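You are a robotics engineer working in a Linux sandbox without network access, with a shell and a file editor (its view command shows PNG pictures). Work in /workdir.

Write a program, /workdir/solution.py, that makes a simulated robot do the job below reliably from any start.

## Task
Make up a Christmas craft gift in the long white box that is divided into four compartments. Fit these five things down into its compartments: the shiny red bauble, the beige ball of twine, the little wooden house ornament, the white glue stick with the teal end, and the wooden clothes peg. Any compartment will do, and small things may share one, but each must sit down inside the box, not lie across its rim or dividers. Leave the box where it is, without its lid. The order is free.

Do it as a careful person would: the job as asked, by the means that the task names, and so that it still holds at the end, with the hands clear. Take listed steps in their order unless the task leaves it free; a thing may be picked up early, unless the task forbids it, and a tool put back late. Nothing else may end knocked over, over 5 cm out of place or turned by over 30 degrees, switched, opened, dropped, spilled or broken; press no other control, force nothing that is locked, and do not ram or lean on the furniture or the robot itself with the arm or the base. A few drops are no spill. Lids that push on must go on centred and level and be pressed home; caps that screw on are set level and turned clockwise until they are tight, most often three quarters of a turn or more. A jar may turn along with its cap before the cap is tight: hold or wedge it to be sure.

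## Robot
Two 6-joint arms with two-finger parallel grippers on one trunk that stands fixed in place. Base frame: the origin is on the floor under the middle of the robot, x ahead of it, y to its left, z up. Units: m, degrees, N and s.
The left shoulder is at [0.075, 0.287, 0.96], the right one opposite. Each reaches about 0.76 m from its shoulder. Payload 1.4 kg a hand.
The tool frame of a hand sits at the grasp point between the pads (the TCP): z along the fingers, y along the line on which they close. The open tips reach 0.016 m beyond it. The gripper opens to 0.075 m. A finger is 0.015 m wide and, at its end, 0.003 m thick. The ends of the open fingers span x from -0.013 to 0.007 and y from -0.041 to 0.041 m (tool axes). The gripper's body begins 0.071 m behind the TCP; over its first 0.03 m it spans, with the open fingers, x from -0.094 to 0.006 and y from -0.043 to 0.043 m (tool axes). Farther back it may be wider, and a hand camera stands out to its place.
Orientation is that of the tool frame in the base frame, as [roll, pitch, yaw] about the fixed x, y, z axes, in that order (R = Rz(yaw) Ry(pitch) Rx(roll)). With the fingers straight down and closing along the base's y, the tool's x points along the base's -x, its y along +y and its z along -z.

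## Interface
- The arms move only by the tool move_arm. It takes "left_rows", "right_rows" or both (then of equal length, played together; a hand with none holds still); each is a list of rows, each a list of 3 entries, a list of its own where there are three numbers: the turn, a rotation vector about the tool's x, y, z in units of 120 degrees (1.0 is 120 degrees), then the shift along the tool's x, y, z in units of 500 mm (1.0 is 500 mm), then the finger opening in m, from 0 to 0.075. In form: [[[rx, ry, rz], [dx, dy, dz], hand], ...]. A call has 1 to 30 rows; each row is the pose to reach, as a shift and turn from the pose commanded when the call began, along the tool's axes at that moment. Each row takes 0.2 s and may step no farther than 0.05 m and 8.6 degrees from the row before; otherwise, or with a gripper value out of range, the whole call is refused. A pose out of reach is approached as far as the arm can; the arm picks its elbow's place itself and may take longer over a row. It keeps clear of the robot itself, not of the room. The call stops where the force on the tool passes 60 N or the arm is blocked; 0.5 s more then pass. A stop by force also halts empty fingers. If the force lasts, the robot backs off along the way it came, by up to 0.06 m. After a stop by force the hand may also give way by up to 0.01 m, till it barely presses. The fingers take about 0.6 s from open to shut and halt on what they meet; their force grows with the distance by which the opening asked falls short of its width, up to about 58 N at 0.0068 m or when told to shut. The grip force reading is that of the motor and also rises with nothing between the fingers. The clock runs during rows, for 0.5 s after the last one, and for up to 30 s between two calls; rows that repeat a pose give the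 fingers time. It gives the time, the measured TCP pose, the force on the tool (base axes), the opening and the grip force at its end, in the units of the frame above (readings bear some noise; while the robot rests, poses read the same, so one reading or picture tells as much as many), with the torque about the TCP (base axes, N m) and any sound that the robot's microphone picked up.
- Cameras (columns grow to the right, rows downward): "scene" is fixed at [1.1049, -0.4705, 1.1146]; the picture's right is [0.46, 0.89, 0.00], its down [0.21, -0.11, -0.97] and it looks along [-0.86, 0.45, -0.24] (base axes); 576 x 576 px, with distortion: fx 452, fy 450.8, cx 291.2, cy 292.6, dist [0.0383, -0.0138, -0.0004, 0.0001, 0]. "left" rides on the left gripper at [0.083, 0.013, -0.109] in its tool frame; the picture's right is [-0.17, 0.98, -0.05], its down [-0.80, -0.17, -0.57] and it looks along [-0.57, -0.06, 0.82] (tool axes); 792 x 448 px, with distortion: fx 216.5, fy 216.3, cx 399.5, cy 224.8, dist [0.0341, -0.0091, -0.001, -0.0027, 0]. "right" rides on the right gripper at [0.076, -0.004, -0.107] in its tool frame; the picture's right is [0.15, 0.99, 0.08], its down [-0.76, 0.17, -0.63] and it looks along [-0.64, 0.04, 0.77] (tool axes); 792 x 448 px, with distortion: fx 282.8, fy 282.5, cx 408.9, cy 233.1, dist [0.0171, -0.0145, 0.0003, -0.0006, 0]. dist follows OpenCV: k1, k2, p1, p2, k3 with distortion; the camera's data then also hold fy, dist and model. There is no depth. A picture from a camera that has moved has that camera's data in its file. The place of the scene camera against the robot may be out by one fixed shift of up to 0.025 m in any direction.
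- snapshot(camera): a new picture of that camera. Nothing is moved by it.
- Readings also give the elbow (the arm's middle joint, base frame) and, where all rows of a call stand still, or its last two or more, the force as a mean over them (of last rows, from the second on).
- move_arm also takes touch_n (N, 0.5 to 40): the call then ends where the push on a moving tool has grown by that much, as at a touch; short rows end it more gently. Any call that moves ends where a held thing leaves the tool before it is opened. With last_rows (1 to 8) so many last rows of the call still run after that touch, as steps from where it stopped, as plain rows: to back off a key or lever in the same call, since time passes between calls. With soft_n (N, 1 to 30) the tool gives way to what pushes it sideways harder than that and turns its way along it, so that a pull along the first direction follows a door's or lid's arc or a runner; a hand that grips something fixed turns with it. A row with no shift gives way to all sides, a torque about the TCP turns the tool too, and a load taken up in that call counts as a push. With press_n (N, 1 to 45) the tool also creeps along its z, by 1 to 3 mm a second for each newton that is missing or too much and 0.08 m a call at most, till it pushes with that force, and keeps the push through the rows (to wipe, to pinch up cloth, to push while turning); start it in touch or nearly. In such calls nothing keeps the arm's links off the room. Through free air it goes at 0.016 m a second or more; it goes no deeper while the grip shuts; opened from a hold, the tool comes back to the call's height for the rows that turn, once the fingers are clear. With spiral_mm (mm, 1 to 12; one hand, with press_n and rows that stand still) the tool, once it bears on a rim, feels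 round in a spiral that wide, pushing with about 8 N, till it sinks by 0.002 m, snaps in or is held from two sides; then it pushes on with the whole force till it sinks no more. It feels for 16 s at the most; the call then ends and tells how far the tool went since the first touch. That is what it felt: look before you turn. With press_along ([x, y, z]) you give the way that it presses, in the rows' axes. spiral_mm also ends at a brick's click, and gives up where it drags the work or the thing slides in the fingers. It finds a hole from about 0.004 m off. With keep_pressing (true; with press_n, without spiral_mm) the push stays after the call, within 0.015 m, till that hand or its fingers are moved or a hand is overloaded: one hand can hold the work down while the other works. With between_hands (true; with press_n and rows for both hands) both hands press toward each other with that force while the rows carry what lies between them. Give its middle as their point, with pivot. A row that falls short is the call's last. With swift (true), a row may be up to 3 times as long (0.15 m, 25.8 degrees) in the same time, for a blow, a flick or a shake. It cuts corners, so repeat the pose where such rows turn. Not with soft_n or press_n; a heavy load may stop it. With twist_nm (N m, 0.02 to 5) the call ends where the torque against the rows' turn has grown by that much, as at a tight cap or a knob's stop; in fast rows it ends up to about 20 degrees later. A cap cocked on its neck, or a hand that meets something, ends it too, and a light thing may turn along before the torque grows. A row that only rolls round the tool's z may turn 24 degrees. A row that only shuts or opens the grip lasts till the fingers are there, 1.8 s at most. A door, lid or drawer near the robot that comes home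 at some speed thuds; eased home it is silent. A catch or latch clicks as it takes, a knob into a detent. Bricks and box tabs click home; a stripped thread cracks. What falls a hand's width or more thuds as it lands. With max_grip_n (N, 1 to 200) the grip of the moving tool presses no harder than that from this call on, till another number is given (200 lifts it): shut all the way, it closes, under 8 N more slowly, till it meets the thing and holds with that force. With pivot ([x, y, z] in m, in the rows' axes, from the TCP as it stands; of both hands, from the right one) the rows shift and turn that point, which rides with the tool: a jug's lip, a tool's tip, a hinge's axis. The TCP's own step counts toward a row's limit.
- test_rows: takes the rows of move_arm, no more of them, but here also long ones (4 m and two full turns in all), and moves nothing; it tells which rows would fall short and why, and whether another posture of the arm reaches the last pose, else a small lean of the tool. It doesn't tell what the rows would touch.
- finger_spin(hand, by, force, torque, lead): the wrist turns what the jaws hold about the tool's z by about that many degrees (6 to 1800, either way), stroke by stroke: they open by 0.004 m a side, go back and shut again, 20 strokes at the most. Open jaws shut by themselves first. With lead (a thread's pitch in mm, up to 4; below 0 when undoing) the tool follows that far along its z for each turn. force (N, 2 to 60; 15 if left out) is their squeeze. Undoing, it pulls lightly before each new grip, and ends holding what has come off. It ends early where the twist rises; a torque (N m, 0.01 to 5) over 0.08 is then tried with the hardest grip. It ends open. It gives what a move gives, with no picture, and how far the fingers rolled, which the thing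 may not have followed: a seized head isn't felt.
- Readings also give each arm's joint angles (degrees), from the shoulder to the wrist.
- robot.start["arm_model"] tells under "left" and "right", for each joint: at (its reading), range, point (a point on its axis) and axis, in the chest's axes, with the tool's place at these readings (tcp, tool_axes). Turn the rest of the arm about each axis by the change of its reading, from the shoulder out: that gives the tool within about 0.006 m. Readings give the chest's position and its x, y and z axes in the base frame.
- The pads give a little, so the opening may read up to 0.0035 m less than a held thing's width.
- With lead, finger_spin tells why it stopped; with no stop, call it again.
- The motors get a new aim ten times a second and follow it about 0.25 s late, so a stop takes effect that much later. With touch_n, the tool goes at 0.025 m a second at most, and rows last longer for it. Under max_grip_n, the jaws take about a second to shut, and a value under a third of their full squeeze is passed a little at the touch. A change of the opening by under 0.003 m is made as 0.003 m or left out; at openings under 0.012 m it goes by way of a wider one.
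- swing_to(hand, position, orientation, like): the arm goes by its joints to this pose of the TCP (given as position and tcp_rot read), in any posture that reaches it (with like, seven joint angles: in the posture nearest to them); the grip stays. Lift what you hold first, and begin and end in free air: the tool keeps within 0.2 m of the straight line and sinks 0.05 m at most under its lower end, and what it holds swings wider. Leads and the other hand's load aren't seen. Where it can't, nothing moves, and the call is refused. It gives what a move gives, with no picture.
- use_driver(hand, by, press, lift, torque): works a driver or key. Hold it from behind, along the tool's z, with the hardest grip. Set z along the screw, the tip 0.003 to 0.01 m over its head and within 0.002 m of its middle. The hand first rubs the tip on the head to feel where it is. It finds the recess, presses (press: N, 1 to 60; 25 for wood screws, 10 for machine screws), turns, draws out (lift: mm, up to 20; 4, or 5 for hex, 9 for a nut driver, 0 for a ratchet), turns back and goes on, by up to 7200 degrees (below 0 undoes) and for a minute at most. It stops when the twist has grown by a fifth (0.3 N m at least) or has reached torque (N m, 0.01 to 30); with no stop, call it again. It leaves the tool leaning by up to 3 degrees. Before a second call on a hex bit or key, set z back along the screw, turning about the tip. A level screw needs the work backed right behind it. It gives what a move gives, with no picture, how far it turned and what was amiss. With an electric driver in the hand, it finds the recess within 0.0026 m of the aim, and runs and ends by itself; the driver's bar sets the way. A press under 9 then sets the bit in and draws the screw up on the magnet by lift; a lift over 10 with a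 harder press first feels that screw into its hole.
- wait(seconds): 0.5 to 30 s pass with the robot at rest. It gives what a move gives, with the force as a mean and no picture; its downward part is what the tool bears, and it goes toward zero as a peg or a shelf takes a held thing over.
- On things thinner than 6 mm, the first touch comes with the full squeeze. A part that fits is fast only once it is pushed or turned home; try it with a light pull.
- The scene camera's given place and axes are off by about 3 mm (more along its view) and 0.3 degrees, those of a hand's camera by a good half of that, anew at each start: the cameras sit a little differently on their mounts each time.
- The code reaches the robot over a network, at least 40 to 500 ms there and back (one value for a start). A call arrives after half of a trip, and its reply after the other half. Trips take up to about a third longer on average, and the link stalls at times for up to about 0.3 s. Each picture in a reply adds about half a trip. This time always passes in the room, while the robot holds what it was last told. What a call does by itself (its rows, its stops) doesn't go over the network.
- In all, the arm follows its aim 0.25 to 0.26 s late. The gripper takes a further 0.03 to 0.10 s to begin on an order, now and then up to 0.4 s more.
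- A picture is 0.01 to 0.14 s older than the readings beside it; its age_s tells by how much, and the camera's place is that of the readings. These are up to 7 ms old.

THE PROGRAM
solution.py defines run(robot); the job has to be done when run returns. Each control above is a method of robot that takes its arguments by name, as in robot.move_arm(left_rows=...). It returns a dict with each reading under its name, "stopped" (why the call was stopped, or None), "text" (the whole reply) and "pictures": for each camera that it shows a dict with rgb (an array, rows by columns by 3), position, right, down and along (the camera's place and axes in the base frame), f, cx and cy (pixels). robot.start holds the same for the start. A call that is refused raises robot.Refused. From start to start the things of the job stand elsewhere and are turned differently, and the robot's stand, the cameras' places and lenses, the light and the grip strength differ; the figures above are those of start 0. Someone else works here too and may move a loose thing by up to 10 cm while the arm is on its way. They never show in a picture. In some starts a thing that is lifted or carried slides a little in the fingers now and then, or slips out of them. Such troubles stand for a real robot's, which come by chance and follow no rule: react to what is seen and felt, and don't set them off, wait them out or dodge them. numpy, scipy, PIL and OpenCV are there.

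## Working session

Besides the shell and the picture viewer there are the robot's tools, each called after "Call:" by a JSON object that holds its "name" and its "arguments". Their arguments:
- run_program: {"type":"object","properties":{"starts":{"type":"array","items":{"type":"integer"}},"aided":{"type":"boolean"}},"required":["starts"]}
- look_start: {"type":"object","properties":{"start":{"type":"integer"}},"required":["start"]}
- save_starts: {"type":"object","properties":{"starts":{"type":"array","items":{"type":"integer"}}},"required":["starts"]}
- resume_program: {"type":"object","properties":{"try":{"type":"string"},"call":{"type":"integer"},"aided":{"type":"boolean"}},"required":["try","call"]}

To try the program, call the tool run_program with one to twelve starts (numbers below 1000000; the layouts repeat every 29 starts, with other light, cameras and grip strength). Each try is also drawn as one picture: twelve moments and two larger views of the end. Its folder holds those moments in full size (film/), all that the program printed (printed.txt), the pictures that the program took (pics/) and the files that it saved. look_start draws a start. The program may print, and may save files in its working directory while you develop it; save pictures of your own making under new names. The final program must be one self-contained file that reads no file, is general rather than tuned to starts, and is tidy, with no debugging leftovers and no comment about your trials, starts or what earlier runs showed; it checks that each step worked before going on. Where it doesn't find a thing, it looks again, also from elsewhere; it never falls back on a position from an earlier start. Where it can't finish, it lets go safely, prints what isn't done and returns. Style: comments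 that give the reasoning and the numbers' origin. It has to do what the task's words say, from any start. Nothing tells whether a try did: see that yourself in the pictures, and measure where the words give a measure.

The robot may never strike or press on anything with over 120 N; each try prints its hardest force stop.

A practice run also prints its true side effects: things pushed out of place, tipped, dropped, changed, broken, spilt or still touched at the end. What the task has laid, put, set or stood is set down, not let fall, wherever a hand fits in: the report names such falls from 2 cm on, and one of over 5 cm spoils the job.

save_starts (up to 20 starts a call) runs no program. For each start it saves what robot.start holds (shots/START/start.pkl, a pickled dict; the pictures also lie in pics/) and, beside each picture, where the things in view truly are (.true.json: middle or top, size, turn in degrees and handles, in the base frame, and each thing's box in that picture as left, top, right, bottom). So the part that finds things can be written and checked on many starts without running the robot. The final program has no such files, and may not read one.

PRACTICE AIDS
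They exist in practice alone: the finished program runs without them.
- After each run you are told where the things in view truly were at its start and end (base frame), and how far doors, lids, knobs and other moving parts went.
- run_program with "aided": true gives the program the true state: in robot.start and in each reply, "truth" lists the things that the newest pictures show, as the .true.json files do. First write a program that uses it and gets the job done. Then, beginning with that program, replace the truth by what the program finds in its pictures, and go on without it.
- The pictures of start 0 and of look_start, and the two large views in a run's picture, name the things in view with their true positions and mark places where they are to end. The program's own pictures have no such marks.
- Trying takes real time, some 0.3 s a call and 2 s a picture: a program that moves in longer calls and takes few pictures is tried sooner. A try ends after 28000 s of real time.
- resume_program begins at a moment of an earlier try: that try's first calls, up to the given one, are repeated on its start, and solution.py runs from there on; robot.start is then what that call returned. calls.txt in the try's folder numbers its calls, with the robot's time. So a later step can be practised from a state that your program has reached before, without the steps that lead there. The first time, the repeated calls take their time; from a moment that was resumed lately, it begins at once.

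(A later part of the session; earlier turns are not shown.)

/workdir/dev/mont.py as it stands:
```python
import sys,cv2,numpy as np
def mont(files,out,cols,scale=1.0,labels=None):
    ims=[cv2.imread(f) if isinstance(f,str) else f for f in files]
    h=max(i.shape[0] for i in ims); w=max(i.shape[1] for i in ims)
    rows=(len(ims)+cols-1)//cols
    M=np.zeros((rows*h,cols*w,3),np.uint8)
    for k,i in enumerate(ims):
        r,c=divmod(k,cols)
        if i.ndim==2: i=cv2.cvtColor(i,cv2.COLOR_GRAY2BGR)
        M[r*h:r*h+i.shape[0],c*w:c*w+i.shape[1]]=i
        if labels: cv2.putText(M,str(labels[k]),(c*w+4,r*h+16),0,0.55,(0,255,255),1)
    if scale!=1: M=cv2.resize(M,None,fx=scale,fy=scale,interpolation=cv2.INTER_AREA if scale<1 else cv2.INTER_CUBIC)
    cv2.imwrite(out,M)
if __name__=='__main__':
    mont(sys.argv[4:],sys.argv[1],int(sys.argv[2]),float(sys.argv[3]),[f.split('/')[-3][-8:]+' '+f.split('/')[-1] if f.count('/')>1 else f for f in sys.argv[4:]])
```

View /workdir/runs/008_start0/film.png

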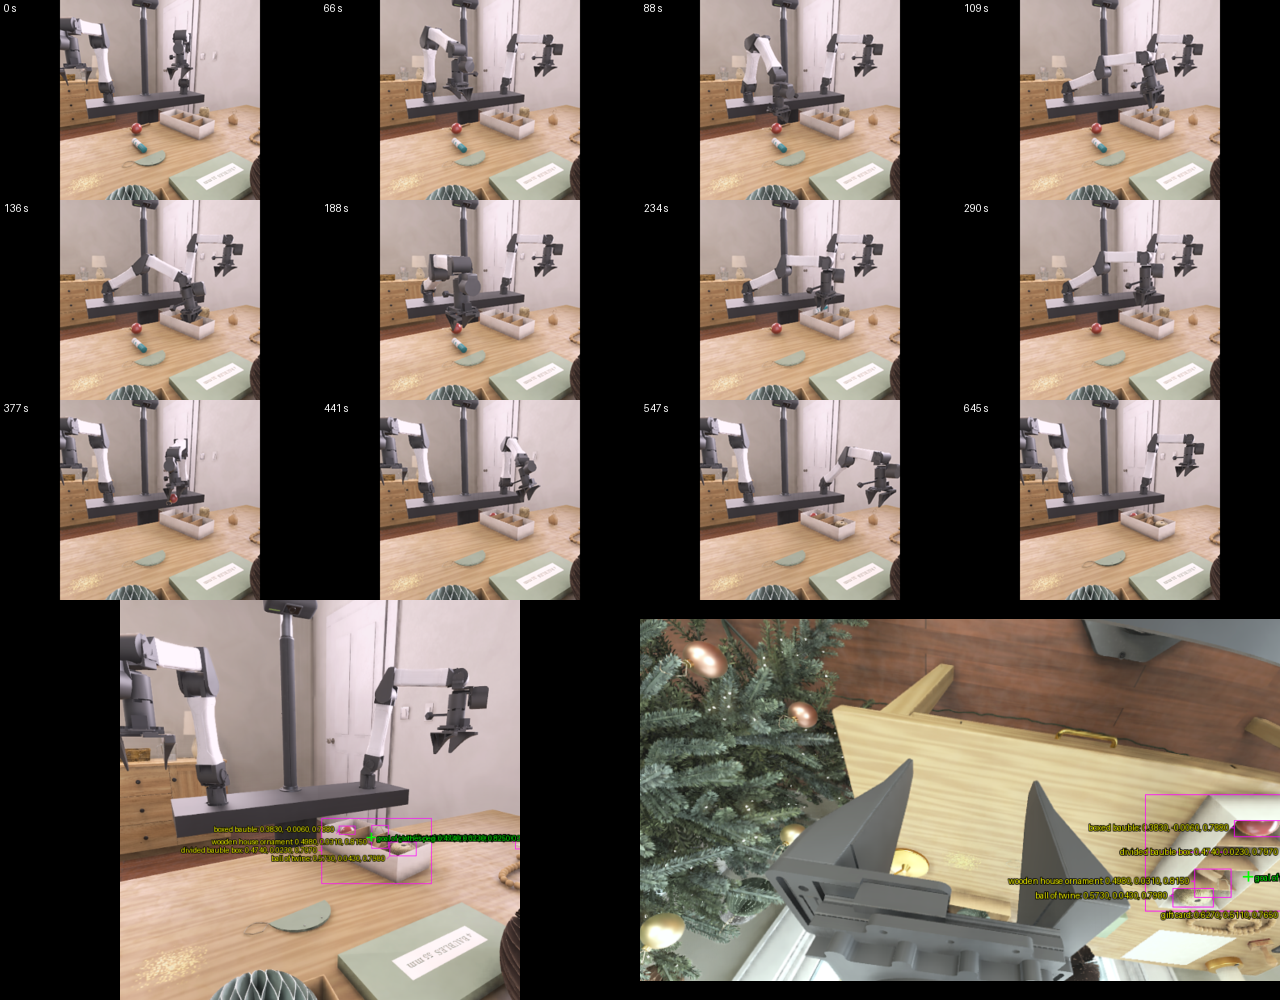

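```bash
cd /workdir && cat > dev/seg.sh <<'E'
#!/bin/bash
# dev/seg.sh run from to : log lines by call number
awk -v a=$2 -v b=$3 '{n=substr($1,2)+0; if(n>=a&&n<=b) print}' /workdir/runs/$1/log.txt | sed 's/  */ /g; s/\[ /[/g; s/\. / /g; s/\.\]/]/g' | cut -c1-${4:-200}
E
chmod +x dev/seg.sh; dev/seg.sh 008_start0 139 168 | grep -v ' pic .* fr'; dev/seg.sh 008_start0 258 400 | grep -v ' mv \| pic .* fr\|PLAN'; cd runs/008_start0; python ../../dev/mont.py ../../dev/m1.png 3 0.53 h037.jpg h050.jpg h064.jpg h106.jpg h139.jpg h157.jpg h202.jpg h216.jpg h229.jpg f173.jpg f175.jpg f241.jpg
```

```text
[139 254s] in hand pic 139 1.28 seen 0.61 moved [-0 -0 0.1] [0.1 -0.1 0 ]
[139 254s] box in pic 139 True 0.46 seen 0.75 [457.1 28.4 770.3] 14.8
[139 254s] revise 0s R1 risk 0.3 pick tilt 2 cant 0 lean 2 sk[0 0] grasp [-6.7 -0.2 9.8] place tilt 8 cant 6 lean 6 spot [-39.5 -0.4 16.8] rpy[6 -4 90] room 12 2
[140 256s] mv r at [-38.6 -7 100.6] err [0.1 1 0.6] lead [-0.9 -1.9 -5.5] F [-7.4, -5.4, 0.0] gap 23.8 dq [1 -3 4 -3 0 -1]
[141 257s] mv r at [-39.4 -9.1 96.4] err [-0.6 -1.1 -3.7] lead [-0.3 -0.9 -1.8] F [5.5, 5.5, 1.6] gap 23.8 dq [-1 8 -6 5 -0 -0]
[142 258s] mv r at [-39.3 -9.4 100 ] err [-0.5 -1.4 -0 ] lead [1.2 2.1 8 ] F [9.6, 8.6, -0.2] gap 23.8 dq [-1 -6 11 -5 -0 -0]
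[143 259s] mv r at [-37 -6.9 104.7] err [1.7 1.1 4.6] lead [-1.7 -0.1 -4.6] F [-5.9, -6.2, -1.3] gap 23.8 dq [0 0 -11 5 1 -0]
[144 260s] mv r at [-39.6 -7.9 86.2] err [-2.3 -0.8 -7.2] lead [1.6 2.4 10.6] F [8.4, 7.4, -0.2] gap 23.8 dq [0 6 6 -2 -0 0]
[145 261s] mv r at [-36.4 -6.6 86.1] err [1.1 0.6 3.9] lead [0.9 1.4 6.7] F [5.3, 4.0, 0.7] gap 23.8 dq [1 -0 -9 5 2 1]
[146 262s] mv r at [-38.3 -7.2 82.4] err [-0.8 0 0.3] lead [1.4 1.8 5.8] F [-7.0, -6.3, -1.6] gap 23.8 dq [0 -6 11 -6 -1 1]
[147 264s] mv r at [-35.4 -6.4 70.2] err [2.3 1 -0.7] lead [-1.9 -1.4 -2.5] F [4.5, 3.7, 1.1] gap 23.8 dq [-1 3 -5 -3 -1 -0]
[148 265s] mv r at [-40.8 -8.2 58.5] err [-2.9 -0.6 -1.1] lead [0.7 -0.1 -1.3] F [-9.8, -9.8, -0.9] gap 23.8 dq [1 2 0 6 1 -1]
[149 266s] mv r at [-35.8 -6.5 51.5] err [2.4 1.2 3.1] lead [-1.3 -2.1 -4.4] F [-3.0, -3.7, 0.3] gap 23.8 dq [-0 3 -13 6 -0 -0]
[150 267s] mv r at [-35.8 -6.9 51.7] err [2.4 0.8 3.3] lead [-2.3 -2.3 -2.4] F [0.4, 0.4, -0.1] gap 23.8 dq [-1 2 -12 5 -0 -0]
[151 268s] mv r at [-40.4 -8.6 45.4] err [-2.2 -1 -3 ] lead [0.2 -0 4.3] F [3.2, 3.2, 0.3] gap 23.8 dq [0 1 6 -1 -0 0]
[152 269s] mv r at [-40.8 -9.4 32.7] err [-2.3 -1.6 -4.4] lead [-0 0 -0.1] F [-6.2, -4.6, 0.5] gap 23.8 dq [-0 -2 14 -8 0 -0]
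[153 271s] mv r at [-37.4 -7.6 30.3] err [1.3 0.4 4.5] lead [-0.5 0.3 -3.6] F [-10.6, -9.9, -1.4] gap 23.8 dq [-0 -6 -0 1 -0 -1]
[154 272s] mv r at [-36.6 -7 29.2] err [2.1 1 3.4] lead [-2.6 -1.1 -7 ] F [-3.8, -3.4, 0.8] gap 23.8 dq [-0 -7 5 -7 -0 0]
[155 273s] mv r at [-37 -6.6 28.4] err [1.8 1.4 2.6] lead [-4.4 -3.2 -9.1] F [4.0, 4.3, 2.0] gap 23.8 dq [1 -2 -2 -2 0 0]
[156 274s] mv r at [-38.9 -7.7 26.8] err [-0.2 0.3 0.9] lead [-4.5 -4 -10.4] F [6.0, 5.6, 2.0] gap 23.8 dq [1 3 -8 7 0 -0]
[156 274s] glide True {} miss [1 0.2]
[157 274s] in hand pic 157 0.72 seen 0.43 moved [-13 -0.3 -6.4] [-0 -7.2 0.4]
[157 274s] box in pic 157 True 0.40 seen 0.51 [456.7 28 770.8] 14.7
[158 277s] grip 31.8 gap 31.4 0.1 at [-39.8 -8.1 26.1]
[159 278s] mv r at [-40.2 -9 32.3] err [-1.7 -0.9 -5.1] lead [-1.4 -1.4 -4 ] F [-0.6, -0.5, -0.4] gap 31.8 dq [-0 8 -4 3 -0 0]
[160 279s] mv r at [-39.3 -9 33.6] err [-0.8 -0.9 -3.8] lead [1.3 1.4 8 ] F [10.1, 9.7, -1.6] gap 31.8 dq [-1 3 2 -2 -1 -1]
[161 280s] mv r at [-39.3 -8.6 36.5] err [-0.8 -0.5 -0.9] lead [2.1 2.3 9.7] F [0.0, 0.9, -2.0] gap 31.8 dq [-0 -1 4 -1 -1 -1]
[162 282s] mv r at [-37 -7.5 48 ] err [0.1 0.7 -0.6] lead [0.5 -0.5 2 ] F [-1.9, -1.6, -0.2] gap 31.8 dq [0 -6 12 -10 -0 -0]
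[163 283s] mv r at [-33.3 -6.9 68 ] err [2.6 1.2 8.2] lead [-1.7 -3.1 -6.9] F [-7.1, -6.9, -1.0] gap 31.8 dq [1 -4 -11 6 3 1]
[164 284s] mv r at [-36.1 -9.5 67.3] err [-1.6 -1.4 -3.8] lead [-0.5 -1 -3.1] F [-7.0, -6.1, 0.0] gap 31.8 dq [-1 -1 12 -5 -0 0]
[165 285s] mv r at [-35.6 -8.9 68.9] err [-1.1 -0.7 -2.2] lead [0.3 0.1 -0.9] F [-8.4, -7.5, -0.4] gap 31.8 dq [-0 4 -1 3 0 1]
[166 286s] mv r at [-31.5 -6.5 78.5] err [3 1.6 7.4] lead [-0.9 -0.9 -2 ] F [-6.6, -4.6, 0.5] gap 31.8 dq [0 7 -32 16 0 -0]
[166 286s] glide True {} miss [8.3 0.9]
[167 287s] mv r at [-34.3 -8 92 ] err [-2.8 -1.5 -4.7] lead [1.3 0.9 4.2] F [8.0, 5.6, 0.4] gap 31.8 dq [-0 -12 34 -18 -1 1]
[168 288s] mv r at [-24.9 -2.8 119.1] err [6.6 3.7 4.1] lead [-5.3 -5.7 -8.1] F [-7.3, -6.7, -1.8] gap 31.8 dq [-0 5 -21 -3 -1 -3]
[258 448s] box in pic 258 True 0.44 seen 0.51 [460.3 23.9 769.9] 12.2
[258 448s] find ball of twine [258] (0.02,) -> 0.95 [-50.8 239.3 31 ] rpy[-0 -0 -15] 0s
[258 448s] find ball of twine [245, 258] (0.02,) -> 0.95 [-50.8 239.5 31 ] rpy[-0 -0 -19] 0s
[258 448s] revise 0s L3 risk 0.2 pick tilt 22 cant -0 lean 22 sk[0 -0] grasp [-5.6 0 0.6] place tilt 22 cant -1 lean 22 spot [100.8 -2 31 ] rpy[-1 -0 -21] room 6 7
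[265 457s] glide True {} miss [0.8 0.2]
[266 459s] grip 0.0 gap 61.3 17.1 at [-57.2 238.9 28 ]
[267 459s] in hand pic 267 0.68 seen 0.60 moved [1.6 1 -2.9] [-0.7 -2.5 0.5]
[267 459s] box in pic 267 True 0.44 seen 0.24 [460.3 24 769.9] 12.2
[272 466s] glide True {'step': 0.025} miss [0.7 0.1]
[279 477s] glide True {'step': 0.02} miss [1.7 0.2]
[284 481s] in hand pic 284 0.79 seen 0.60 moved [-1.9 -0.9 1.4] [0.7 -0.7 0.5]
[284 481s] box in pic 284 None -0.06 seen 0.04 [460.3 24 769.9] 12.2
[284 481s] revise 1s L3 risk 0.1 pick tilt 19 cant -0 lean 19 sk[-26 -2] grasp [-5.9 0.1 -0.9] place tilt 21 cant -2 lean 21 spot [100.7 -0.5 31.4] rpy[-1 -3 -22] room 6 7
[297 498s] glide False {} miss [5.2 0.9]
[298 498s] in hand pic 298 0.49 seen 0.55 moved [-2.5 0.4 -8.5] [-2 15.4 0.5]
[298 498s] box in pic 298 None -0.05 seen 0.07 [460.3 24 769.9] 12.2
[299 500s] grip 69.3 gap 69.3 0.0 at [97.7 -2.8 33 ]
[304 506s] glide True {} miss [0.4 0.1]
[309 512s] glide True {'step': 0.025} miss [8.8 0.8]
[312 519s] box in pic 312 True 0.53 seen 0.77 [463.5 21.5 770 ] 11.8
[314 525s] box in pic 314 None 0.21 seen 0.04 [463.5 21.5 770 ] 11.8
[314 525s] find ball of twine [312, 314] (0.04,) -> 1.00 [101 1.5 36.5] rpy[-0 0 -16] 0s
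[316 532s] box in pic 316 None 0.00 seen 0.00 [463.5 21.5 770 ] 11.8
[316 532s] find wooden house [316] (0.02,) -> 0.88 [128.7 265.6 26.8] rpy[-0 0 164] 0s
[316 532s] find wooden house [316] (0.02,) -> 0.88 [128.6 265.5 26.9] rpy[-0 0 164] 0s
[316 532s] revise 0s L2 risk 0.3 pick tilt 9 cant -0 lean 9 sk[0 0] grasp [-4.3 -4.6 4.9] place tilt 6 cant -0 lean 6 spot [23.8 2.7 30.9] rpy[2 0 92] room 9 7
[322 541s] glide True {'step': 0.02} miss [4.7 0.7]
[327 545s] box in pic 327 None 0.00 seen 0.00 [463.5 21.5 770 ] 11.8
[327 545s] find wooden house [327] (0.02,) -> 0.89 [128.8 267.1 26 ] rpy[-0 0 164] 0s
[327 545s] find wooden house [316, 327] (0.02,) -> 0.88 [129 267.1 25.2] rpy[-0 0 164] 0s
[327 545s] revise 0s L2 risk 0.2 pick tilt 9 cant -0 lean 9 sk[0 0] grasp [-4.3 -4.6 4.9] place tilt 6 cant -0 lean 6 spot [23.7 2.7 30.9] rpy[2 0 91] room 9 7
[339 560s] glide True {} miss [1.6 0.5]
[340 563s] grip 0.0 gap 47.7 17.3 at [123 263.4 28.2]
[341 563s] in hand pic 341 1.10 seen 0.67 moved [-0.7 0.7 -1.1] [2.8 1.5 0 ]
[341 563s] box in pic 341 None 0.00 seen 0.00 [463.5 21.5 770 ] 11.8
[348 571s] glide True {'step': 0.025} miss [1 0.3]
[356 583s] glide True {'step': 0.02} miss [2.8 0.4]
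[361 588s] in hand pic 361 1.34 seen 0.71 moved [-0.3 -0.1 6.8] [-0.1 -0.7 0.2]
[361 588s] box in pic 361 True 0.47 seen 0.60 [467.3 20.7 770 ] 11.7
[361 588s] revise 0s L2 risk 0.3 pick tilt 10 cant 3 lean 9 sk[0 0] grasp [-5.3 -4.1 10.5] place tilt 8 cant 3 lean 7 spot [23.7 2.7 30.9] rpy[2 0 91] room 9 5
[363 591s] glide True {'step': 0.025} miss [8.8 1.1]
[371 601s] glide True {'step': 0.02} miss [0.7 0.2]
[372 601s] in hand pic 372 1.39 seen 0.71 moved [-0.2 -0 0.2] [-0.1 0.1 -0.2]
[372 601s] box in pic 372 True 0.47 seen 0.59 [467.2 21 769.9] 11.9
[372 601s] revise 0s L2 risk 0.2 pick tilt 10 cant 2 lean 10 sk[0 0] grasp [-5.5 -4.1 10.7] place tilt 8 cant 2 lean 7 spot [23.7 2.7 30.9] rpy[2 0 91] room 9 5
[382 614s] glide True {} miss [2.2 0 ]
[383 614s] in hand pic 383 0.61 seen 0.71 moved [0.7 0 -1.3] [0.8 -1.6 -0.3]
[383 614s] box in pic 383 True 0.16 seen 0.32 [466.1 21.4 770.5] 11.7
[384 617s] grip 55.7 gap 55.7 0.1 at [18 5.7 39.9]
[389 622s] glide True {} miss [4.8 0.7]
[392 626s] glide True {'step': 0.025} miss [5.5 0.8]
[395 633s] box in pic 395 True 0.48 seen 1.00 [463.2 20.6 770.4] 11.3
[397 639s] box in pic 397 True 0.46 seen 0.63 [463.8 22.2 770.5] 11.3
[397 639s] find wooden house [395, 397] (0.04,) -> 1.43 [24.7 2 31.3] rpy[0 0 91] 0s
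[398 645s] END real 771s cpu 132s pics 43
```

View /workdir/dev/m1.png

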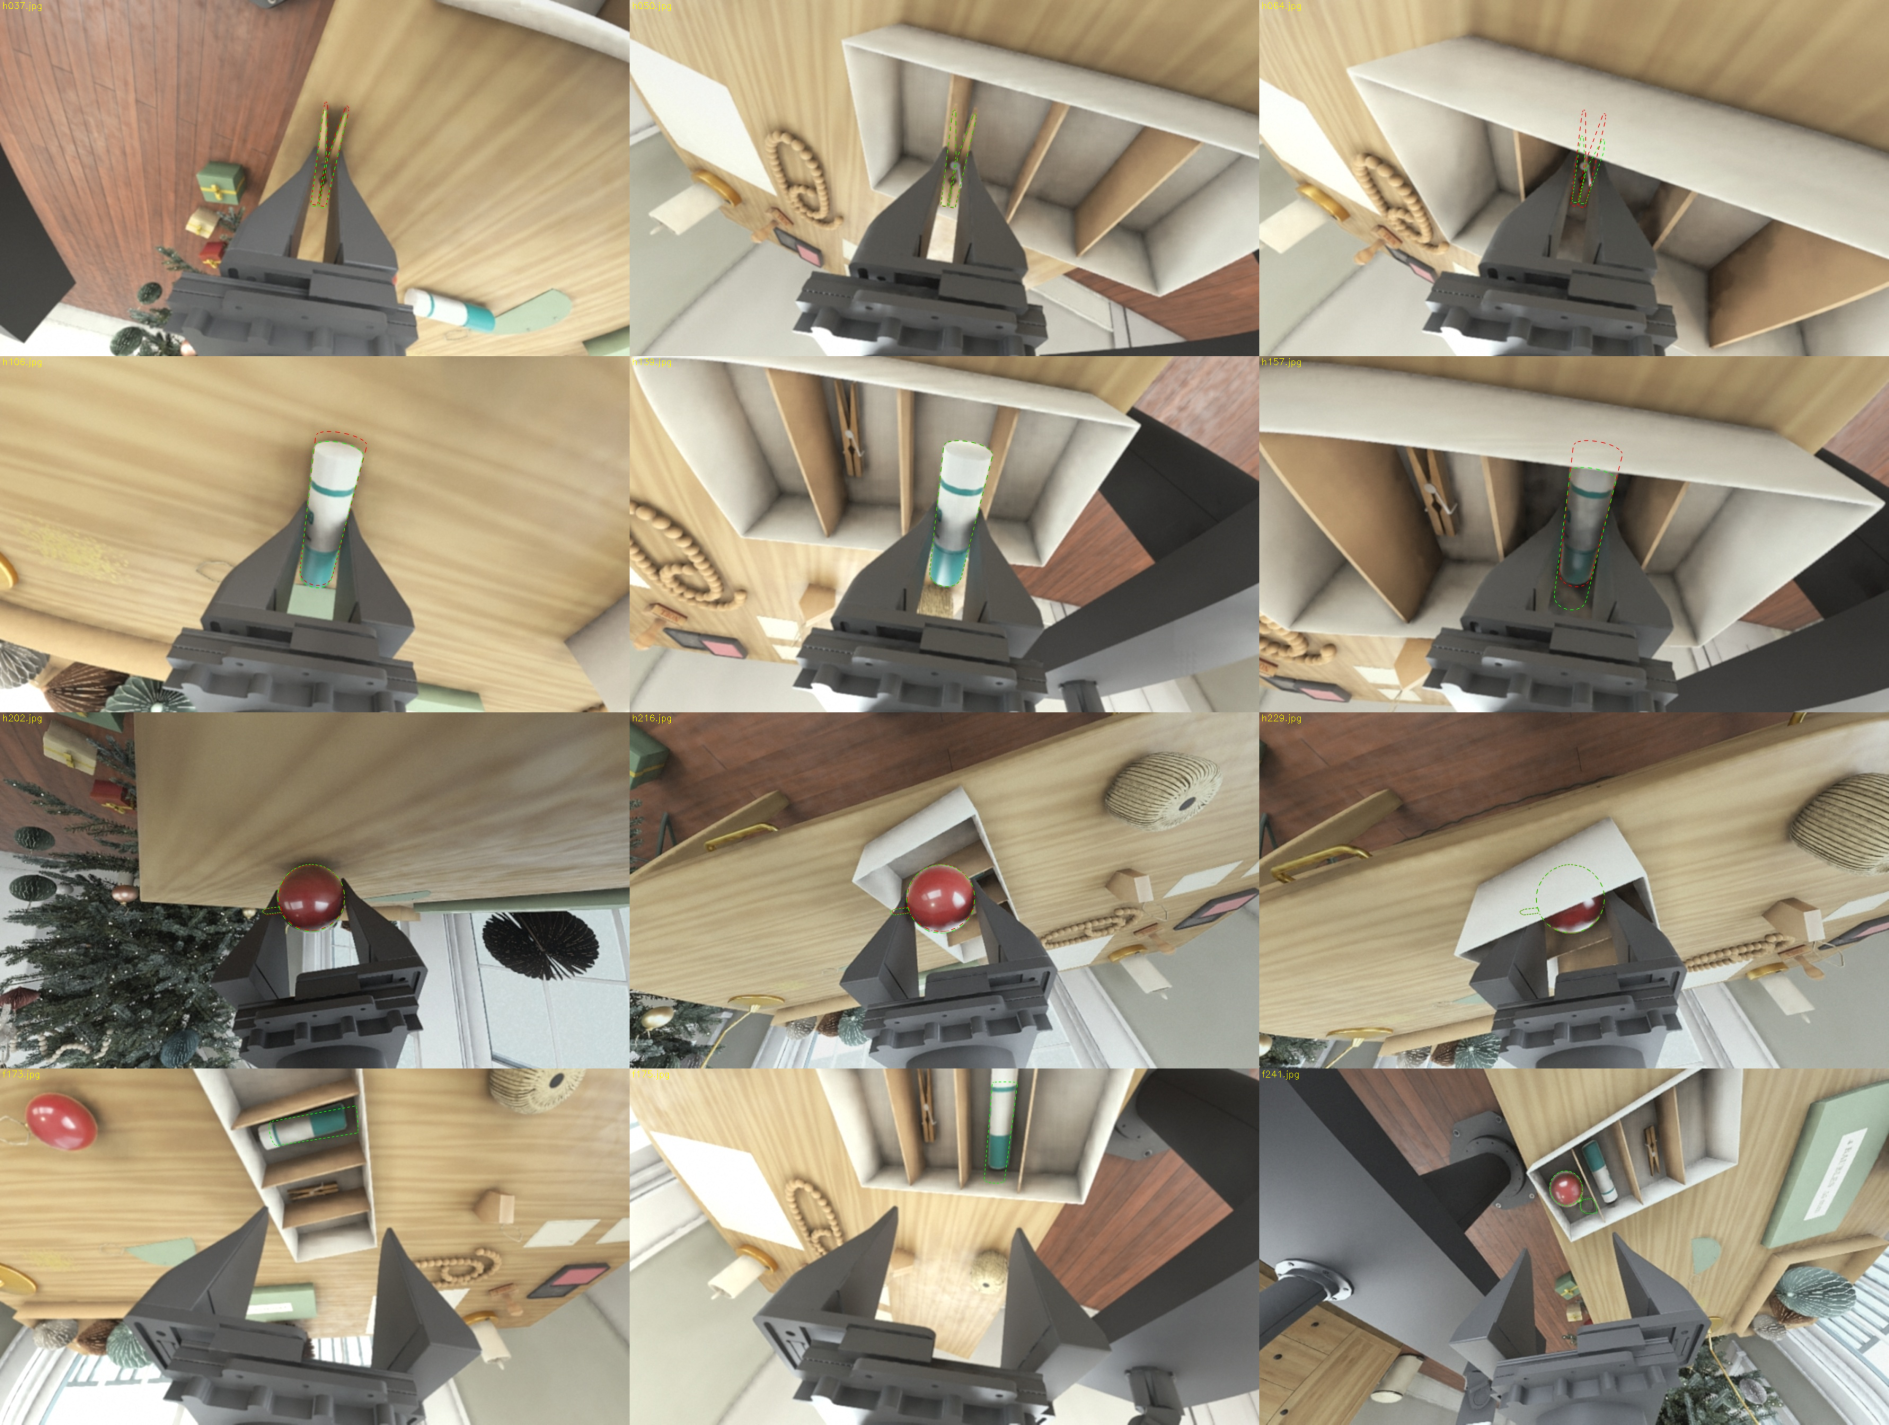

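```bash
cd /workdir && head -c 600 runs/008_start0/calls.txt; echo; dev/seg.sh 008_start1 0 50 | grep -v ' mv \|PLAN'; dev/seg.sh 008_start3 0 400 150| grep 'find\|box in.*\(True\|False\)\|PRINT\|False\|ODD'
```

```text
1 2.9 s move_arm
2 3.3 s snapshot
3 5.6 s move_arm
4 6.0 s snapshot
5 8.5 s move_arm
6 8.9 s snapshot
7 21.6 s move_arm
8 25.6 s move_arm
9 26.0 s snapshot
10 28.3 s move_arm
11 28.7 s snapshot
12 31.2 s move_arm
13 31.6 s snapshot
14 65.8 s move_arm
15 66.2 s snapshot
16 71.0 s move_arm
17 72.1 s move_arm
18 73.2 s move_arm
19 74.4 s move_arm
20 75.5 s move_arm
21 76.6 s move_arm
22 77.7 s move_arm
23 78.8 s move_arm
24 80.0 s move_arm
25 81.1 s move_arm
26 82.3 s move_arm
27 83.4 s move_arm
28 84.5 s move_arm
29 85.6 s move_arm
30 86.0 s snapshot
31 87.8 s move_arm
32 88.9 s move_arm
33 90.1
[3 3s] pic 3 left tilt 1 cant 0 lean -0 friction [1.4 1.3 1.3 1.3 1.3 1.3]
[5 5s] pic 5 left tilt 6 cant 1 lean 6 friction [1.4 1.3 1.3 1.2 1.3 1.3]
[7 7s] pic 7 left tilt 6 cant -3 lean 5 friction [1.3 1.2 1.1 0.9 1.3 1.3]
[7 7s] box in pic 5 True 0.48 seen 1.00 [460.1 123 769 ] 82.5
[7 7s] box in pic 3 True 0.48 seen 0.87 [460 123.3 768 ] 82.8
[7 7s] find_box True 8s
[8 19s] ODD {'left hand out of reach, approached as far as the arm can': 'row 16 (row 16: joint 4 at its end (1 is at the shoulder); short by 0.018 m and 1.0 degrees)'}
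[10 22s] pic 10 right tilt 1 cant 0 lean -0 friction [1.2 1.3 1.3 1.3 1.3 1.3]
[12 24s] pic 12 right tilt 6 cant -1 lean 6 friction [1.3 1.3 1.3 1.3 1.3 1.3]
[14 26s] pic 14 right tilt 4 cant 2 lean 4 friction [1.3 1.3 1.2 1.3 1.3 1.3]
[14 26s] box in pic 14 True 0.47 seen 0.97 [455.9 116.6 768.1] 82.4
[14 26s] box in pic 12 True 0.52 seen 0.98 [454.4 115.3 769.9] 82.1
[14 26s] box in pic 10 True 0.45 seen 0.83 [454.6 115.5 769.9] 81.9
[14 26s] find red bauble [3, 5, 7, 10, 12, 14] () -> 1.00 [-258.9 -66 25.6] rpy[0 -10 -172] 5s
[14 26s] find ball of twine [3, 5, 7, 10, 12, 14] () -> 0.90 [242 39 30.9] rpy[0 -0 -78] 3s
[14 26s] find glue stick [3, 5, 7, 10, 12, 14] () -> 1.07 [-260.9 -211.2 12.2] rpy[0 0 -86] 6s
[14 26s] find wooden house [3, 5, 7, 10, 12, 14] () -> 0.92 [69.4 -167.1 26.3] rpy[0 0 114] 20s
[14 26s] find clothes peg [3, 5, 7, 10, 12, 14] () -> 0.57 [-207.6 -60.6 4 ] rpy[0 0 111] 22s
[17 60s] pic 17 right tilt 10 cant 2 lean 9 friction [1.3 1.1 0.5 1.9 1.3 1.4]
[17 60s] box in pic 17 True 0.45 seen 0.71 [454.6 115.7 770 ] 82.0
[17 60s] find clothes peg [17] (0.02,) -> 0.85 [-207.1 -60.5 4 ] rpy[0 0 112] 0s
[17 60s] find clothes peg [17] (0.02,) -> 0.87 [-206.5 -60.9 4 ] rpy[0 0 111] 0s
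[17 60s] revise 2s R1 risk 1.4 pick tilt 2 cant -1 lean 1 sk[-0 1] grasp [10.7 0 14.7] place tilt 15 cant 11 lean 10 spot [-22.1 -8.6 11.3] rpy[-11 9 82] room 10 4
[27 71s] glide True {'step': 0.02} miss [2.3 0.3]
[32 74s] pic 32 right tilt 1 cant -1 lean 0 friction [1.4 1.5 0.8 2.2 1.7 1.2]
[32 74s] box in pic 32 True 0.46 seen 0.31 [454.3 115.5 770.3] 81.9
[32 74s] find clothes peg [32] (0.02,) -> 0.02 [-206.5 -60.9 4 ] rpy[0 0 111] 0s
[32 74s] find clothes peg [17, 32] (0.02,) -> 0.43 [-206.5 -60.9 4 ] rpy[0 0 111] 0s
[32 74s] PRINT clothes peg: it is not where it was
[33 76s] grip 41.4 gap 41.4 0.0 at [-204.4 -67.2 35 ]
[37 80s] glide True {} miss [3.3 0.3]
[42 83s] glide True {'step': 0.025} miss [7.5 1 ]
[45 87s] pic 45 right tilt 6 cant 5 lean 4 friction [1.4 1.6 1.2 2.1 1.7 1.2]
[45 87s] box in pic 45 None 0.38 seen 0.16 [454.3 115.5 770.3] 81.9
[47 92s] pic 47 right tilt 7 cant -6 lean 5 friction [1.4 1.6 1.2 2.1 1.7 1.2]
[47 92s] box in pic 47 True 0.50 seen 0.65 [454.1 115.7 770.4] 82.0
[47 92s] find clothes peg [45, 47] (0.04,) -> 0.87 [-206.5 -61.4 4 ] rpy[0 0 112] 1s
[49 114s] pic 49 right tilt 9 cant 1 lean 9 friction [1.4 1.6 1.2 2.1 1.7 1.2]
[49 114s] box in pic 49 True 0.39 seen 0.78 [454.1 115.8 770.5] 81.9
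[49 114s] find clothes peg [49] (0.02,) -> 0.90 [-207.4 -61.6 4 ] rpy[0 0 111] 0s
[49 114s] find clothes peg [49] (0.02,) -> 0.90 [-207.4 -61.6 4 ] rpy[0 0 111] 0s
[49 114s] revise 2s R0 risk 1.4 pick tilt 1 cant -1 lean 0 sk[0 1] grasp [10.8 0 15.2] place tilt 14 cant 13 lean 5 spot [-83.5 4 9.1] rpy[-13 5 88] room 9 2
[7 11s] box in pic 5 True 0.53 seen 0.93 [519.1 115.8 772.8] -6.1
[7 11s] box in pic 3 True 0.51 seen 0.76 [519 115.9 772.9] -6.0
[7 11s] find_box True 7s
[14 33s] box in pic 14 True 0.50 seen 0.82 [523.3 118.8 772.7] -5.6
[14 33s] box in pic 12 True 0.48 seen 0.89 [521.5 116.8 774.2] -6.1
[14 33s] box in pic 10 True 0.46 seen 0.77 [521.8 117 773.8] -6.2
[14 33s] find red bauble [3, 5, 7, 10, 12, 14] () -> 1.04 [-15 -289 27.5] rpy[0 -10 -79] 4s
[14 33s] find ball of twine [3, 5, 7, 10, 12, 14] () -> 0.98 [-102.4 237.1 27.7] rpy[-0 -0 5] 3s
[14 33s] find glue stick [3, 5, 7, 10, 12, 14] () -> 0.46 None 5s
[14 33s] find wooden house [3, 5, 7, 10, 12, 14] () -> 0.83 [-16.3 256.7 26.3] rpy[-0 0 92] 19s
[14 33s] find clothes peg [3, 5, 7, 10, 12, 14] () -> 1.05 [-125.2 -160.9 4 ] rpy[0 0 82] 10s
[17 74s] find clothes peg [17] (0.02,) -> 1.08 [-127.5 -162.7 4 ] rpy[0 0 83] 0s
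[17 74s] find clothes peg [17] (0.02,) -> 1.08 [-127.5 -162.7 4 ] rpy[0 0 83] 0s
[33 93s] find clothes peg [33] (0.02,) -> 0.96 [-126.8 -164.1 4 ] rpy[0 0 83] 0s
[33 93s] find clothes peg [17, 33] (0.02,) -> 1.00 [-126.8 -164.1 4 ] rpy[0 0 83] 0s
[60 132s] box in pic 60 True 0.51 seen 0.73 [522.9 117.9 772 ] -6.0
[76 152s] box in pic 76 True 0.26 seen 0.53 [522.2 117.7 772.2] -6.0
[88 173s] box in pic 88 True 0.55 seen 0.54 [522.2 118 772 ] -5.9
[104 192s] box in pic 104 False -0.09 seen 0.36 [522.2 118 772 ] -5.9
[104 192s] PRINT box not seen
[118 211s] box in pic 118 True 0.47 seen 0.47 [518.8 116.6 771.5] -5.9
[120 216s] box in pic 120 False -0.03 seen 0.27 [518.8 116.6 771.5] -5.9
[120 216s] PRINT box not seen
[120 216s] find clothes peg [118, 120] (0.04,) -> 0.49 [34.5 3 13.1] rpy[3 11 98] 1s
[120 216s] find clothes peg [118, 120] (0.16,) -> 0.49 [34.5 3 13.1] rpy[3 11 98] 3s
[122 234s] find red bauble [122] (0.02,) -> 1.04 [-12.5 -291.7 23 ] rpy[0 -10 -84] 1s
[122 234s] find red bauble [122] (0.02,) -> 1.04 [-12.5 -291.7 23 ] rpy[0 -10 -84] 1s
[138 258s] find red bauble [138] (0.02,) -> 0.95 [-15.2 -285.5 24.2] rpy[120 -30 126] 1s
[138 258s] find red bauble [122, 138] (0.02,) -> 0.97 [-14.2 -286.4 23.9] rpy[0 -10 -84] 1s
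[164 293s] box in pic 164 True 0.50 seen 0.61 [519.6 117.6 770.6] -5.9
[178 309s] box in pic 178 True 0.53 seen 0.48 [521 114.9 770.6] -5.4
[190 327s] box in pic 190 True 0.48 seen 0.95 [523.1 115.8 770.9] -5.7
[192 333s] box in pic 192 True 0.42 seen 0.82 [524.2 118 771.9] -6.3
[192 333s] find red bauble [190, 192] (0.04,) -> 0.75 [-37.7 17.6 31.3] rpy[0 -10 -69] 2s
[194 345s] box in pic 194 True 0.49 seen 0.52 [523.6 118.7 772 ] -6.0
[194 345s] find ball of twine [194] (0.02,) -> 1.21 [-106.6 237.2 29.4] rpy[-0 0 3] 0s
[194 345s] find ball of twine [194] (0.02,) -> 1.21 [-106.6 237.2 29.4] rpy[-0 0 3] 0s
[206 359s] find ball of twine [206] (0.02,) -> 1.12 [-106.9 236.4 29.5] rpy[-0 0 1] 0s
[206 359s] find ball of twine [194, 206] (0.02,) -> 1.15 [-106.8 236.6 29.4] rpy[-0 0 3] 0s
[229 388s] box in pic 229 True 0.55 seen 0.59 [523.6 118.4 771.7] -5.8
[241 402s] glide False {} miss [5.5 0.3]
[242 402s] box in pic 242 True 0.57 seen 0.47 [524.3 118.5 771.1] -5.7
[253 418s] box in pic 253 True 0.47 seen 0.95 [524.4 117.4 771.2] -5.7
[255 424s] box in pic 255 True 0.47 seen 0.86 [525.6 118.7 771.3] -5.6
[255 424s] find ball of twine [253, 255] (0.04,) -> 1.15 [-100.7 -1.2 35.6] rpy[-0 0 8] 0s
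[257 432s] box in pic 257 True 0.46 seen 0.38 [525.2 118.3 771.1] -5.8
[257 432s] find wooden house [257] (0.02,) -> 0.98 [-22.2 255.6 26.5] rpy[-0 0 90] 0s
[257 432s] find wooden house [257] (0.02,) -> 0.98 [-22.2 255.7 26.5] rpy[-0 0 90] 0s
[264 441s] find wooden house [264] (0.02,) -> 0.81 [-23.6 254.7 26.3] rpy[0 0 90] 0s
[264 441s] find wooden house [257, 264] (0.02,) -> 0.88 [-23.5 254.9 26.4] rpy[0 0 90] 0s
[317 513s] find wooden house [315, 317] (0.04,) -> 0.98 [112.8 1.2 33.4] rpy[-0 -0 86] 0s
[317 513s] PRINT Traceback (most recent call last):
```

```bash
cd /workdir/runs && python ../dev/mont.py ../dev/m1.png 3 0.53 008_start0/f097.jpg 008_start0/b284.jpg 008_start1/f032.jpg 008_start3/b104.jpg 008_start3/b120.jpg 008_start3/f138.jpg; cd ..; dev/seg.sh 008_start3 58 106 | grep -v ' pic .* fr'
```

```text
[58 131s] mv l at [35.7 -11.2 85.6] err [-3.3 0.8 -7.7] lead [3 0.5 10 ] F [11.1, -5.6, -0.9] gap 12.0 dq [0 0 16 -5 1 -0]
[59 132s] mv l at [39.7 -12.2 104.6] err [0.7 -0.1 11.2] lead [1.2 1.2 3 ] F [6.6, -3.0, 1.4] gap 12.0 dq [0 -15 5 -0 -0 -0]
[60 132s] in hand pic 60 1.88 seen 0.67 moved [3.5 0.2 -1.7] [-1.5 -1.1 0.6]
[60 132s] box in pic 60 True 0.51 seen 0.73 [522.9 117.9 772 ] -6.0
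[60 132s] revise 1s L2 risk 0.6 pick tilt 8 cant -1 lean 7 sk[0 17] grasp [6.2 0.3 4.4] place tilt 13 cant -3 lean 12 spot [35.6 7.8 13.5] rpy[2 5 -89] room 17 4
[61 135s] mv l at [33.8 -18.1 105 ] err [-1.7 -1.3 -11.6] lead [3.3 2.3 9.6] F [-1.6, 0.7, -1.9] gap 12.0 dq [-2 13 -1 -0 1 -1]
[62 136s] mv l at [35.8 -14.7 117.4] err [0.3 2 0.8] lead [2.7 1.5 8.7] F [3.1, -1.7, -0.8] gap 12.0 dq [2 -5 8 -5 -2 4]
[63 137s] mv l at [36.6 -16 144.9] err [1.1 0.7 11.8] lead [0.6 -0.3 2.1] F [-7.9, 3.4, -2.2] gap 12.0 dq [1 -10 -7 5 -1 -0]
[63 137s] glide True {'step': 0.025} miss [12 1.2]
[64 139s] mv l at [34.4 11.9 126.2] err [-1 -1 -6.6] lead [0.4 1.4 -1.7] F [5.8, -3.2, 0.7] gap 12.0 dq [-1 6 3 -2 0 3]
[65 140s] mv l at [37.1 12.5 137.9] err [1.7 -0.4 5.1] lead [-0.2 1.7 1.5] F [-7.2, 2.0, -1.6] gap 12.0 dq [1 -0 -10 4 2 -1]
[66 142s] mv l at [33.1 13.6 124.8] err [-2.3 0.7 -8 ] lead [1.2 1.1 3.7] F [8.5, -4.6, 1.7] gap 12.0 dq [0 -3 24 -11 0 -0]
[67 143s] mv l at [38.4 12.3 139.5] err [3 -0.6 6.7] lead [-3.3 2.3 -7 ] F [-6.5, 2.2, -1.4] gap 12.0 dq [0 1 -17 5 0 1]
[68 144s] mv l at [32.1 13.9 124.4] err [-3.4 1 -8.4] lead [1.2 0.5 2.6] F [-2.4, 1.2, -1.4] gap 12.0 dq [0 4 10 0 0 -0]
[69 145s] mv l at [33.4 13.2 108.3] err [-0.4 -0.2 -0.4] lead [1 0.8 -1.9] F [5.1, -1.6, 1.3] gap 12.0 dq [-1 -5 11 -7 -2 -1]
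[70 146s] mv l at [37.7 13.2 97.6] err [2.2 0.3 4.5] lead [-0.4 0.4 -4.9] F [6.4, -2.5, 1.9] gap 12.0 dq [0 -4 -3 -2 -2 -1]
[71 148s] mv l at [32.9 12.5 84.8] err [-2.6 -0.4 -8.3] lead [1 0.5 2.6] F [-7.7, 2.4, -1.6] gap 12.0 dq [0 15 -11 9 3 2]
[71 148s] glide True {'step': 0.02} miss [8.8 1.4]
[72 149s] mv l at [34.9 11.4 93.4] err [-0.5 -1.5 0.3] lead [3.4 2.1 9.9] F [7.5, -2.3, -0.7] gap 12.0 dq [-2 -5 9 -5 -0 -1]
[73 150s] mv l at [35.4 13.6 92.5] err [-0.1 0.7 -0.6] lead [1.7 2.6 5.4] F [6.7, -2.5, 0.5] gap 12.0 dq [1 -3 8 -5 0 -0]
[74 151s] mv l at [37.3 14.2 102.2] err [1.8 1.3 9.1] lead [-0.5 0.9 -3.9] F [-5.5, 1.8, -0.1] gap 12.0 dq [2 5 -30 19 0 1]
[75 152s] mv l at [33.7 11.8 86.9] err [-1.8 -1.1 -6.1] lead [2.5 0.1 6.8] F [4.3, -0.6, -0.8] gap 12.0 dq [-2 -6 25 -15 -0 -1]
[76 152s] in hand pic 76 2.02 seen 0.69 moved [1.7 0.2 -3.3] [3.7 2.6 -0.2]
[76 152s] box in pic 76 True 0.26 seen 0.53 [522.2 117.7 772.2] -6.0
[76 152s] revise 1s L2 risk 0.8 pick tilt 10 cant 3 lean 10 sk[-8 -25] grasp [7.8 0.4 1.1] place tilt 21 cant -1 lean 21 spot [35.2 5 15 ] rpy[3 11 98] room 20 3
[77 156s] mv l at [36.6 13.4 114.7] err [2 0.7 4.3] lead [0.1 0 4.2] F [9.7, -2.0, 1.9] gap 12.0 dq [1 -5 -0 -3 0 1]
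[78 157s] mv l at [34.8 12.4 127.2] err [0.2 -0.3 -5.6] lead [-1.2 0 8.1] F [5.0, -0.6, -1.3] gap 12.0 dq [-0 12 -12 5 -1 -0]
[79 158s] mv l at [36.2 11.7 137 ] err [1.7 -1 4.2] lead [-2.1 1.1 4 ] F [9.7, -3.6, 1.0] gap 12.0 dq [-1 -0 -9 2 -1 -1]
[79 158s] glide True {'step': 0.025} miss [4.7 0.7]
[80 165s] mv l at [33.3 0 137.8] err [-2.6 1.9 5 ] lead [-0.3 -3 -0.9] F [-5.5, 2.9, -0.8] gap 12.0 dq [0 -8 3 6 -4 -1]
[81 166s] mv l at [37 -2.5 131.8] err [1.1 -0.6 -0.9] lead [-1.3 -2.3 -4.8] F [-10.8, 4.1, -2.0] gap 12.0 dq [-0 2 -1 -3 1 1]
[82 168s] mv l at [34.5 -2.5 125.9] err [-1.3 -0.6 -6.8] lead [-0.2 -1.4 3.6] F [11.4, -2.3, 1.0] gap 12.0 dq [-1 3 8 -4 0 0]
[83 169s] mv l at [35.3 -1.5 133.3] err [-0.6 0.4 0.5] lead [0.7 -1.2 7.7] F [-5.5, 1.1, -2.2] gap 12.0 dq [0 -2 2 1 1 -0]
[84 170s] mv l at [36.2 -1.8 135.9] err [0.4 0.1 3.2] lead [0.2 -1.5 2.8] F [-0.6, 0.5, -0.3] gap 12.0 dq [0 -0 -6 4 1 0]
[85 171s] mv l at [37.1 -2.7 123.8] err [1 -0.8 2.2] lead [-0.6 -0.8 0.2] F [1.8, -0.8, -0.9] gap 12.0 dq [-0 5 -15 8 1 1]
[86 172s] mv l at [35.8 -0.7 108 ] err [-0.2 1.2 0.8] lead [-1.1 -1.5 -4 ] F [-10.6, 3.7, -2.1] gap 12.0 dq [1 -16 30 -18 0 1]
[87 173s] mv l at [36.1 -2.5 92.7] err [0.3 -0.6 -0.2] lead [-0.9 -0.9 -3.8] F [-11.6, 5.0, -0.8] gap 12.0 dq [-1 4 -8 4 -0 1]
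[87 173s] glide True {'step': 0.02} miss [0.7 0.1]
[88 173s] in hand pic 88 2.11 seen 0.68 moved [-0.9 -0.2 1.7] [-0.7 -1.5 -0.2]
[88 173s] box in pic 88 True 0.55 seen 0.54 [522.2 118 772 ] -5.9
[88 173s] revise 0s L2 risk 0.8 pick tilt 9 cant 2 lean 9 sk[-8 -25] grasp [7 0.3 2.8] place tilt 19 cant -1 lean 19 spot [35.2 5 15 ] rpy[3 11 98] room 20 3
[89 175s] mv l at [34.8 -1 88.6] err [-1 -0.4 -4.4] lead [0.4 -0.5 3.5] F [3.1, -0.9, -0.9] gap 12.0 dq [-0 6 -3 2 2 -1]
[90 176s] mv l at [34.5 -0.5 90.9] err [-1.3 0.1 -2.1] lead [2.1 -0.8 6.9] F [6.2, -2.4, 0.5] gap 12.0 dq [-0 2 0 2 -0 0]
[91 178s] mv l at [37.6 -1 95.9] err [1.8 -0.4 3 ] lead [0.3 -0.1 3.9] F [6.4, -1.6, 0.7] gap 12.0 dq [-1 1 -8 1 -2 -1]
[92 179s] mv l at [35.9 0.6 91.9] err [0.1 1.2 -1 ] lead [0 -1.5 4.9] F [-0.3, -0.1, 0.0] gap 12.0 dq [1 -1 4 -2 -0 0]
[93 180s] mv l at [36.3 -0.3 87.8] err [0.4 -0.8 6.2] lead [-1.2 -0.6 -6 ] F [4.6, -2.0, 1.6] gap 12.0 dq [-1 -5 -4 4 -0 1]
[94 181s] mv l at [34.5 -0.4 79.2] err [-1.4 -0.9 -2.4] lead [-0.3 0.8 -6.6] F [-6.0, 2.1, -0.3] gap 12.0 dq [-1 2 0 1 0 -0]
[95 182s] mv l at [36.1 0.3 71.6] err [0.3 0 0.3] lead [-0.4 1.5 -6.9] F [1.9, -1.0, 1.5] gap 12.0 dq [0 1 -4 2 1 0]
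[96 183s] mv l at [33.6 0.8 55.6] err [-2.3 0.7 -5.5] lead [1.7 0.4 -1.3] F [-11.8, 2.8, -0.8] gap 12.0 dq [0 2 9 -3 1 0]
[97 185s] mv l at [36.9 0.4 48.3] err [1 0.5 -2.4] lead [1.4 -0.5 2.3] F [-10.8, 3.4, -1.1] gap 12.0 dq [-0 -0 6 -8 -3 0]
[98 186s] mv l at [37.6 -1 47.9] err [1.8 -0.8 7.5] lead [0.2 -0.6 -4.2] F [-5.4, 1.5, -0.5] gap 12.0 dq [-0 -8 -0 0 0 -0]
[99 187s] mv l at [37.5 -1.5 42.7] err [1.7 -1.2 2.2] lead [-1.6 1.1 -6.8] F [0.5, -1.5, 1.2] gap 12.0 dq [-1 -3 2 -5 -0 0]
[100 188s] mv l at [35.8 0.8 29.7] err [-0 1.2 -0.5] lead [-1.5 0.1 -6 ] F [4.5, -1.5, 1.9] gap 12.0 dq [1 11 -20 14 0 -1]
[101 190s] mv l at [34 -2 22.1] err [-1.8 -1.4 2.3] lead [-2 1.3 -10.5] F [0.2, -0.8, 1.4] gap 12.0 dq [-1 -10 16 -6 4 0]
[102 191s] mv l at [36.1 -1.1 23.4] err [0.3 -0.5 3.6] lead [-1.4 2.6 -12 ] F [-3.2, 1.0, 2.3] gap 12.0 dq [0 5 -18 14 3 1]
[103 192s] mv l at [35.1 -2.7 18 ] err [-0.7 -2.1 -1.9] lead [1 3.8 -4.8] F [-5.4, 0.2, 1.5] gap 12.0 dq [-2 -1 7 -7 1 -4]
[103 192s] glide True {} miss [2.9 0.2]
[104 192s] in hand pic 104 0.01 seen 0.68 moved [0 0 0] [0 0 0]
[104 192s] box in pic 104 False -0.09 seen 0.36 [522.2 118 772 ] -5.9
[104 192s] PRINT box not seen
[105 195s] grip 20.0 gap 20.1 0.0 at [35.4 -1.6 17 ]
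[106 196s] mv l at [36.5 -0.8 27.9] err [0.9 0.8 -0.4] lead [0.2 2 -1.3] F [2.2, 0.0, -0.2] gap 20.1 dq [1 -0 1 -2 -0 1]
```

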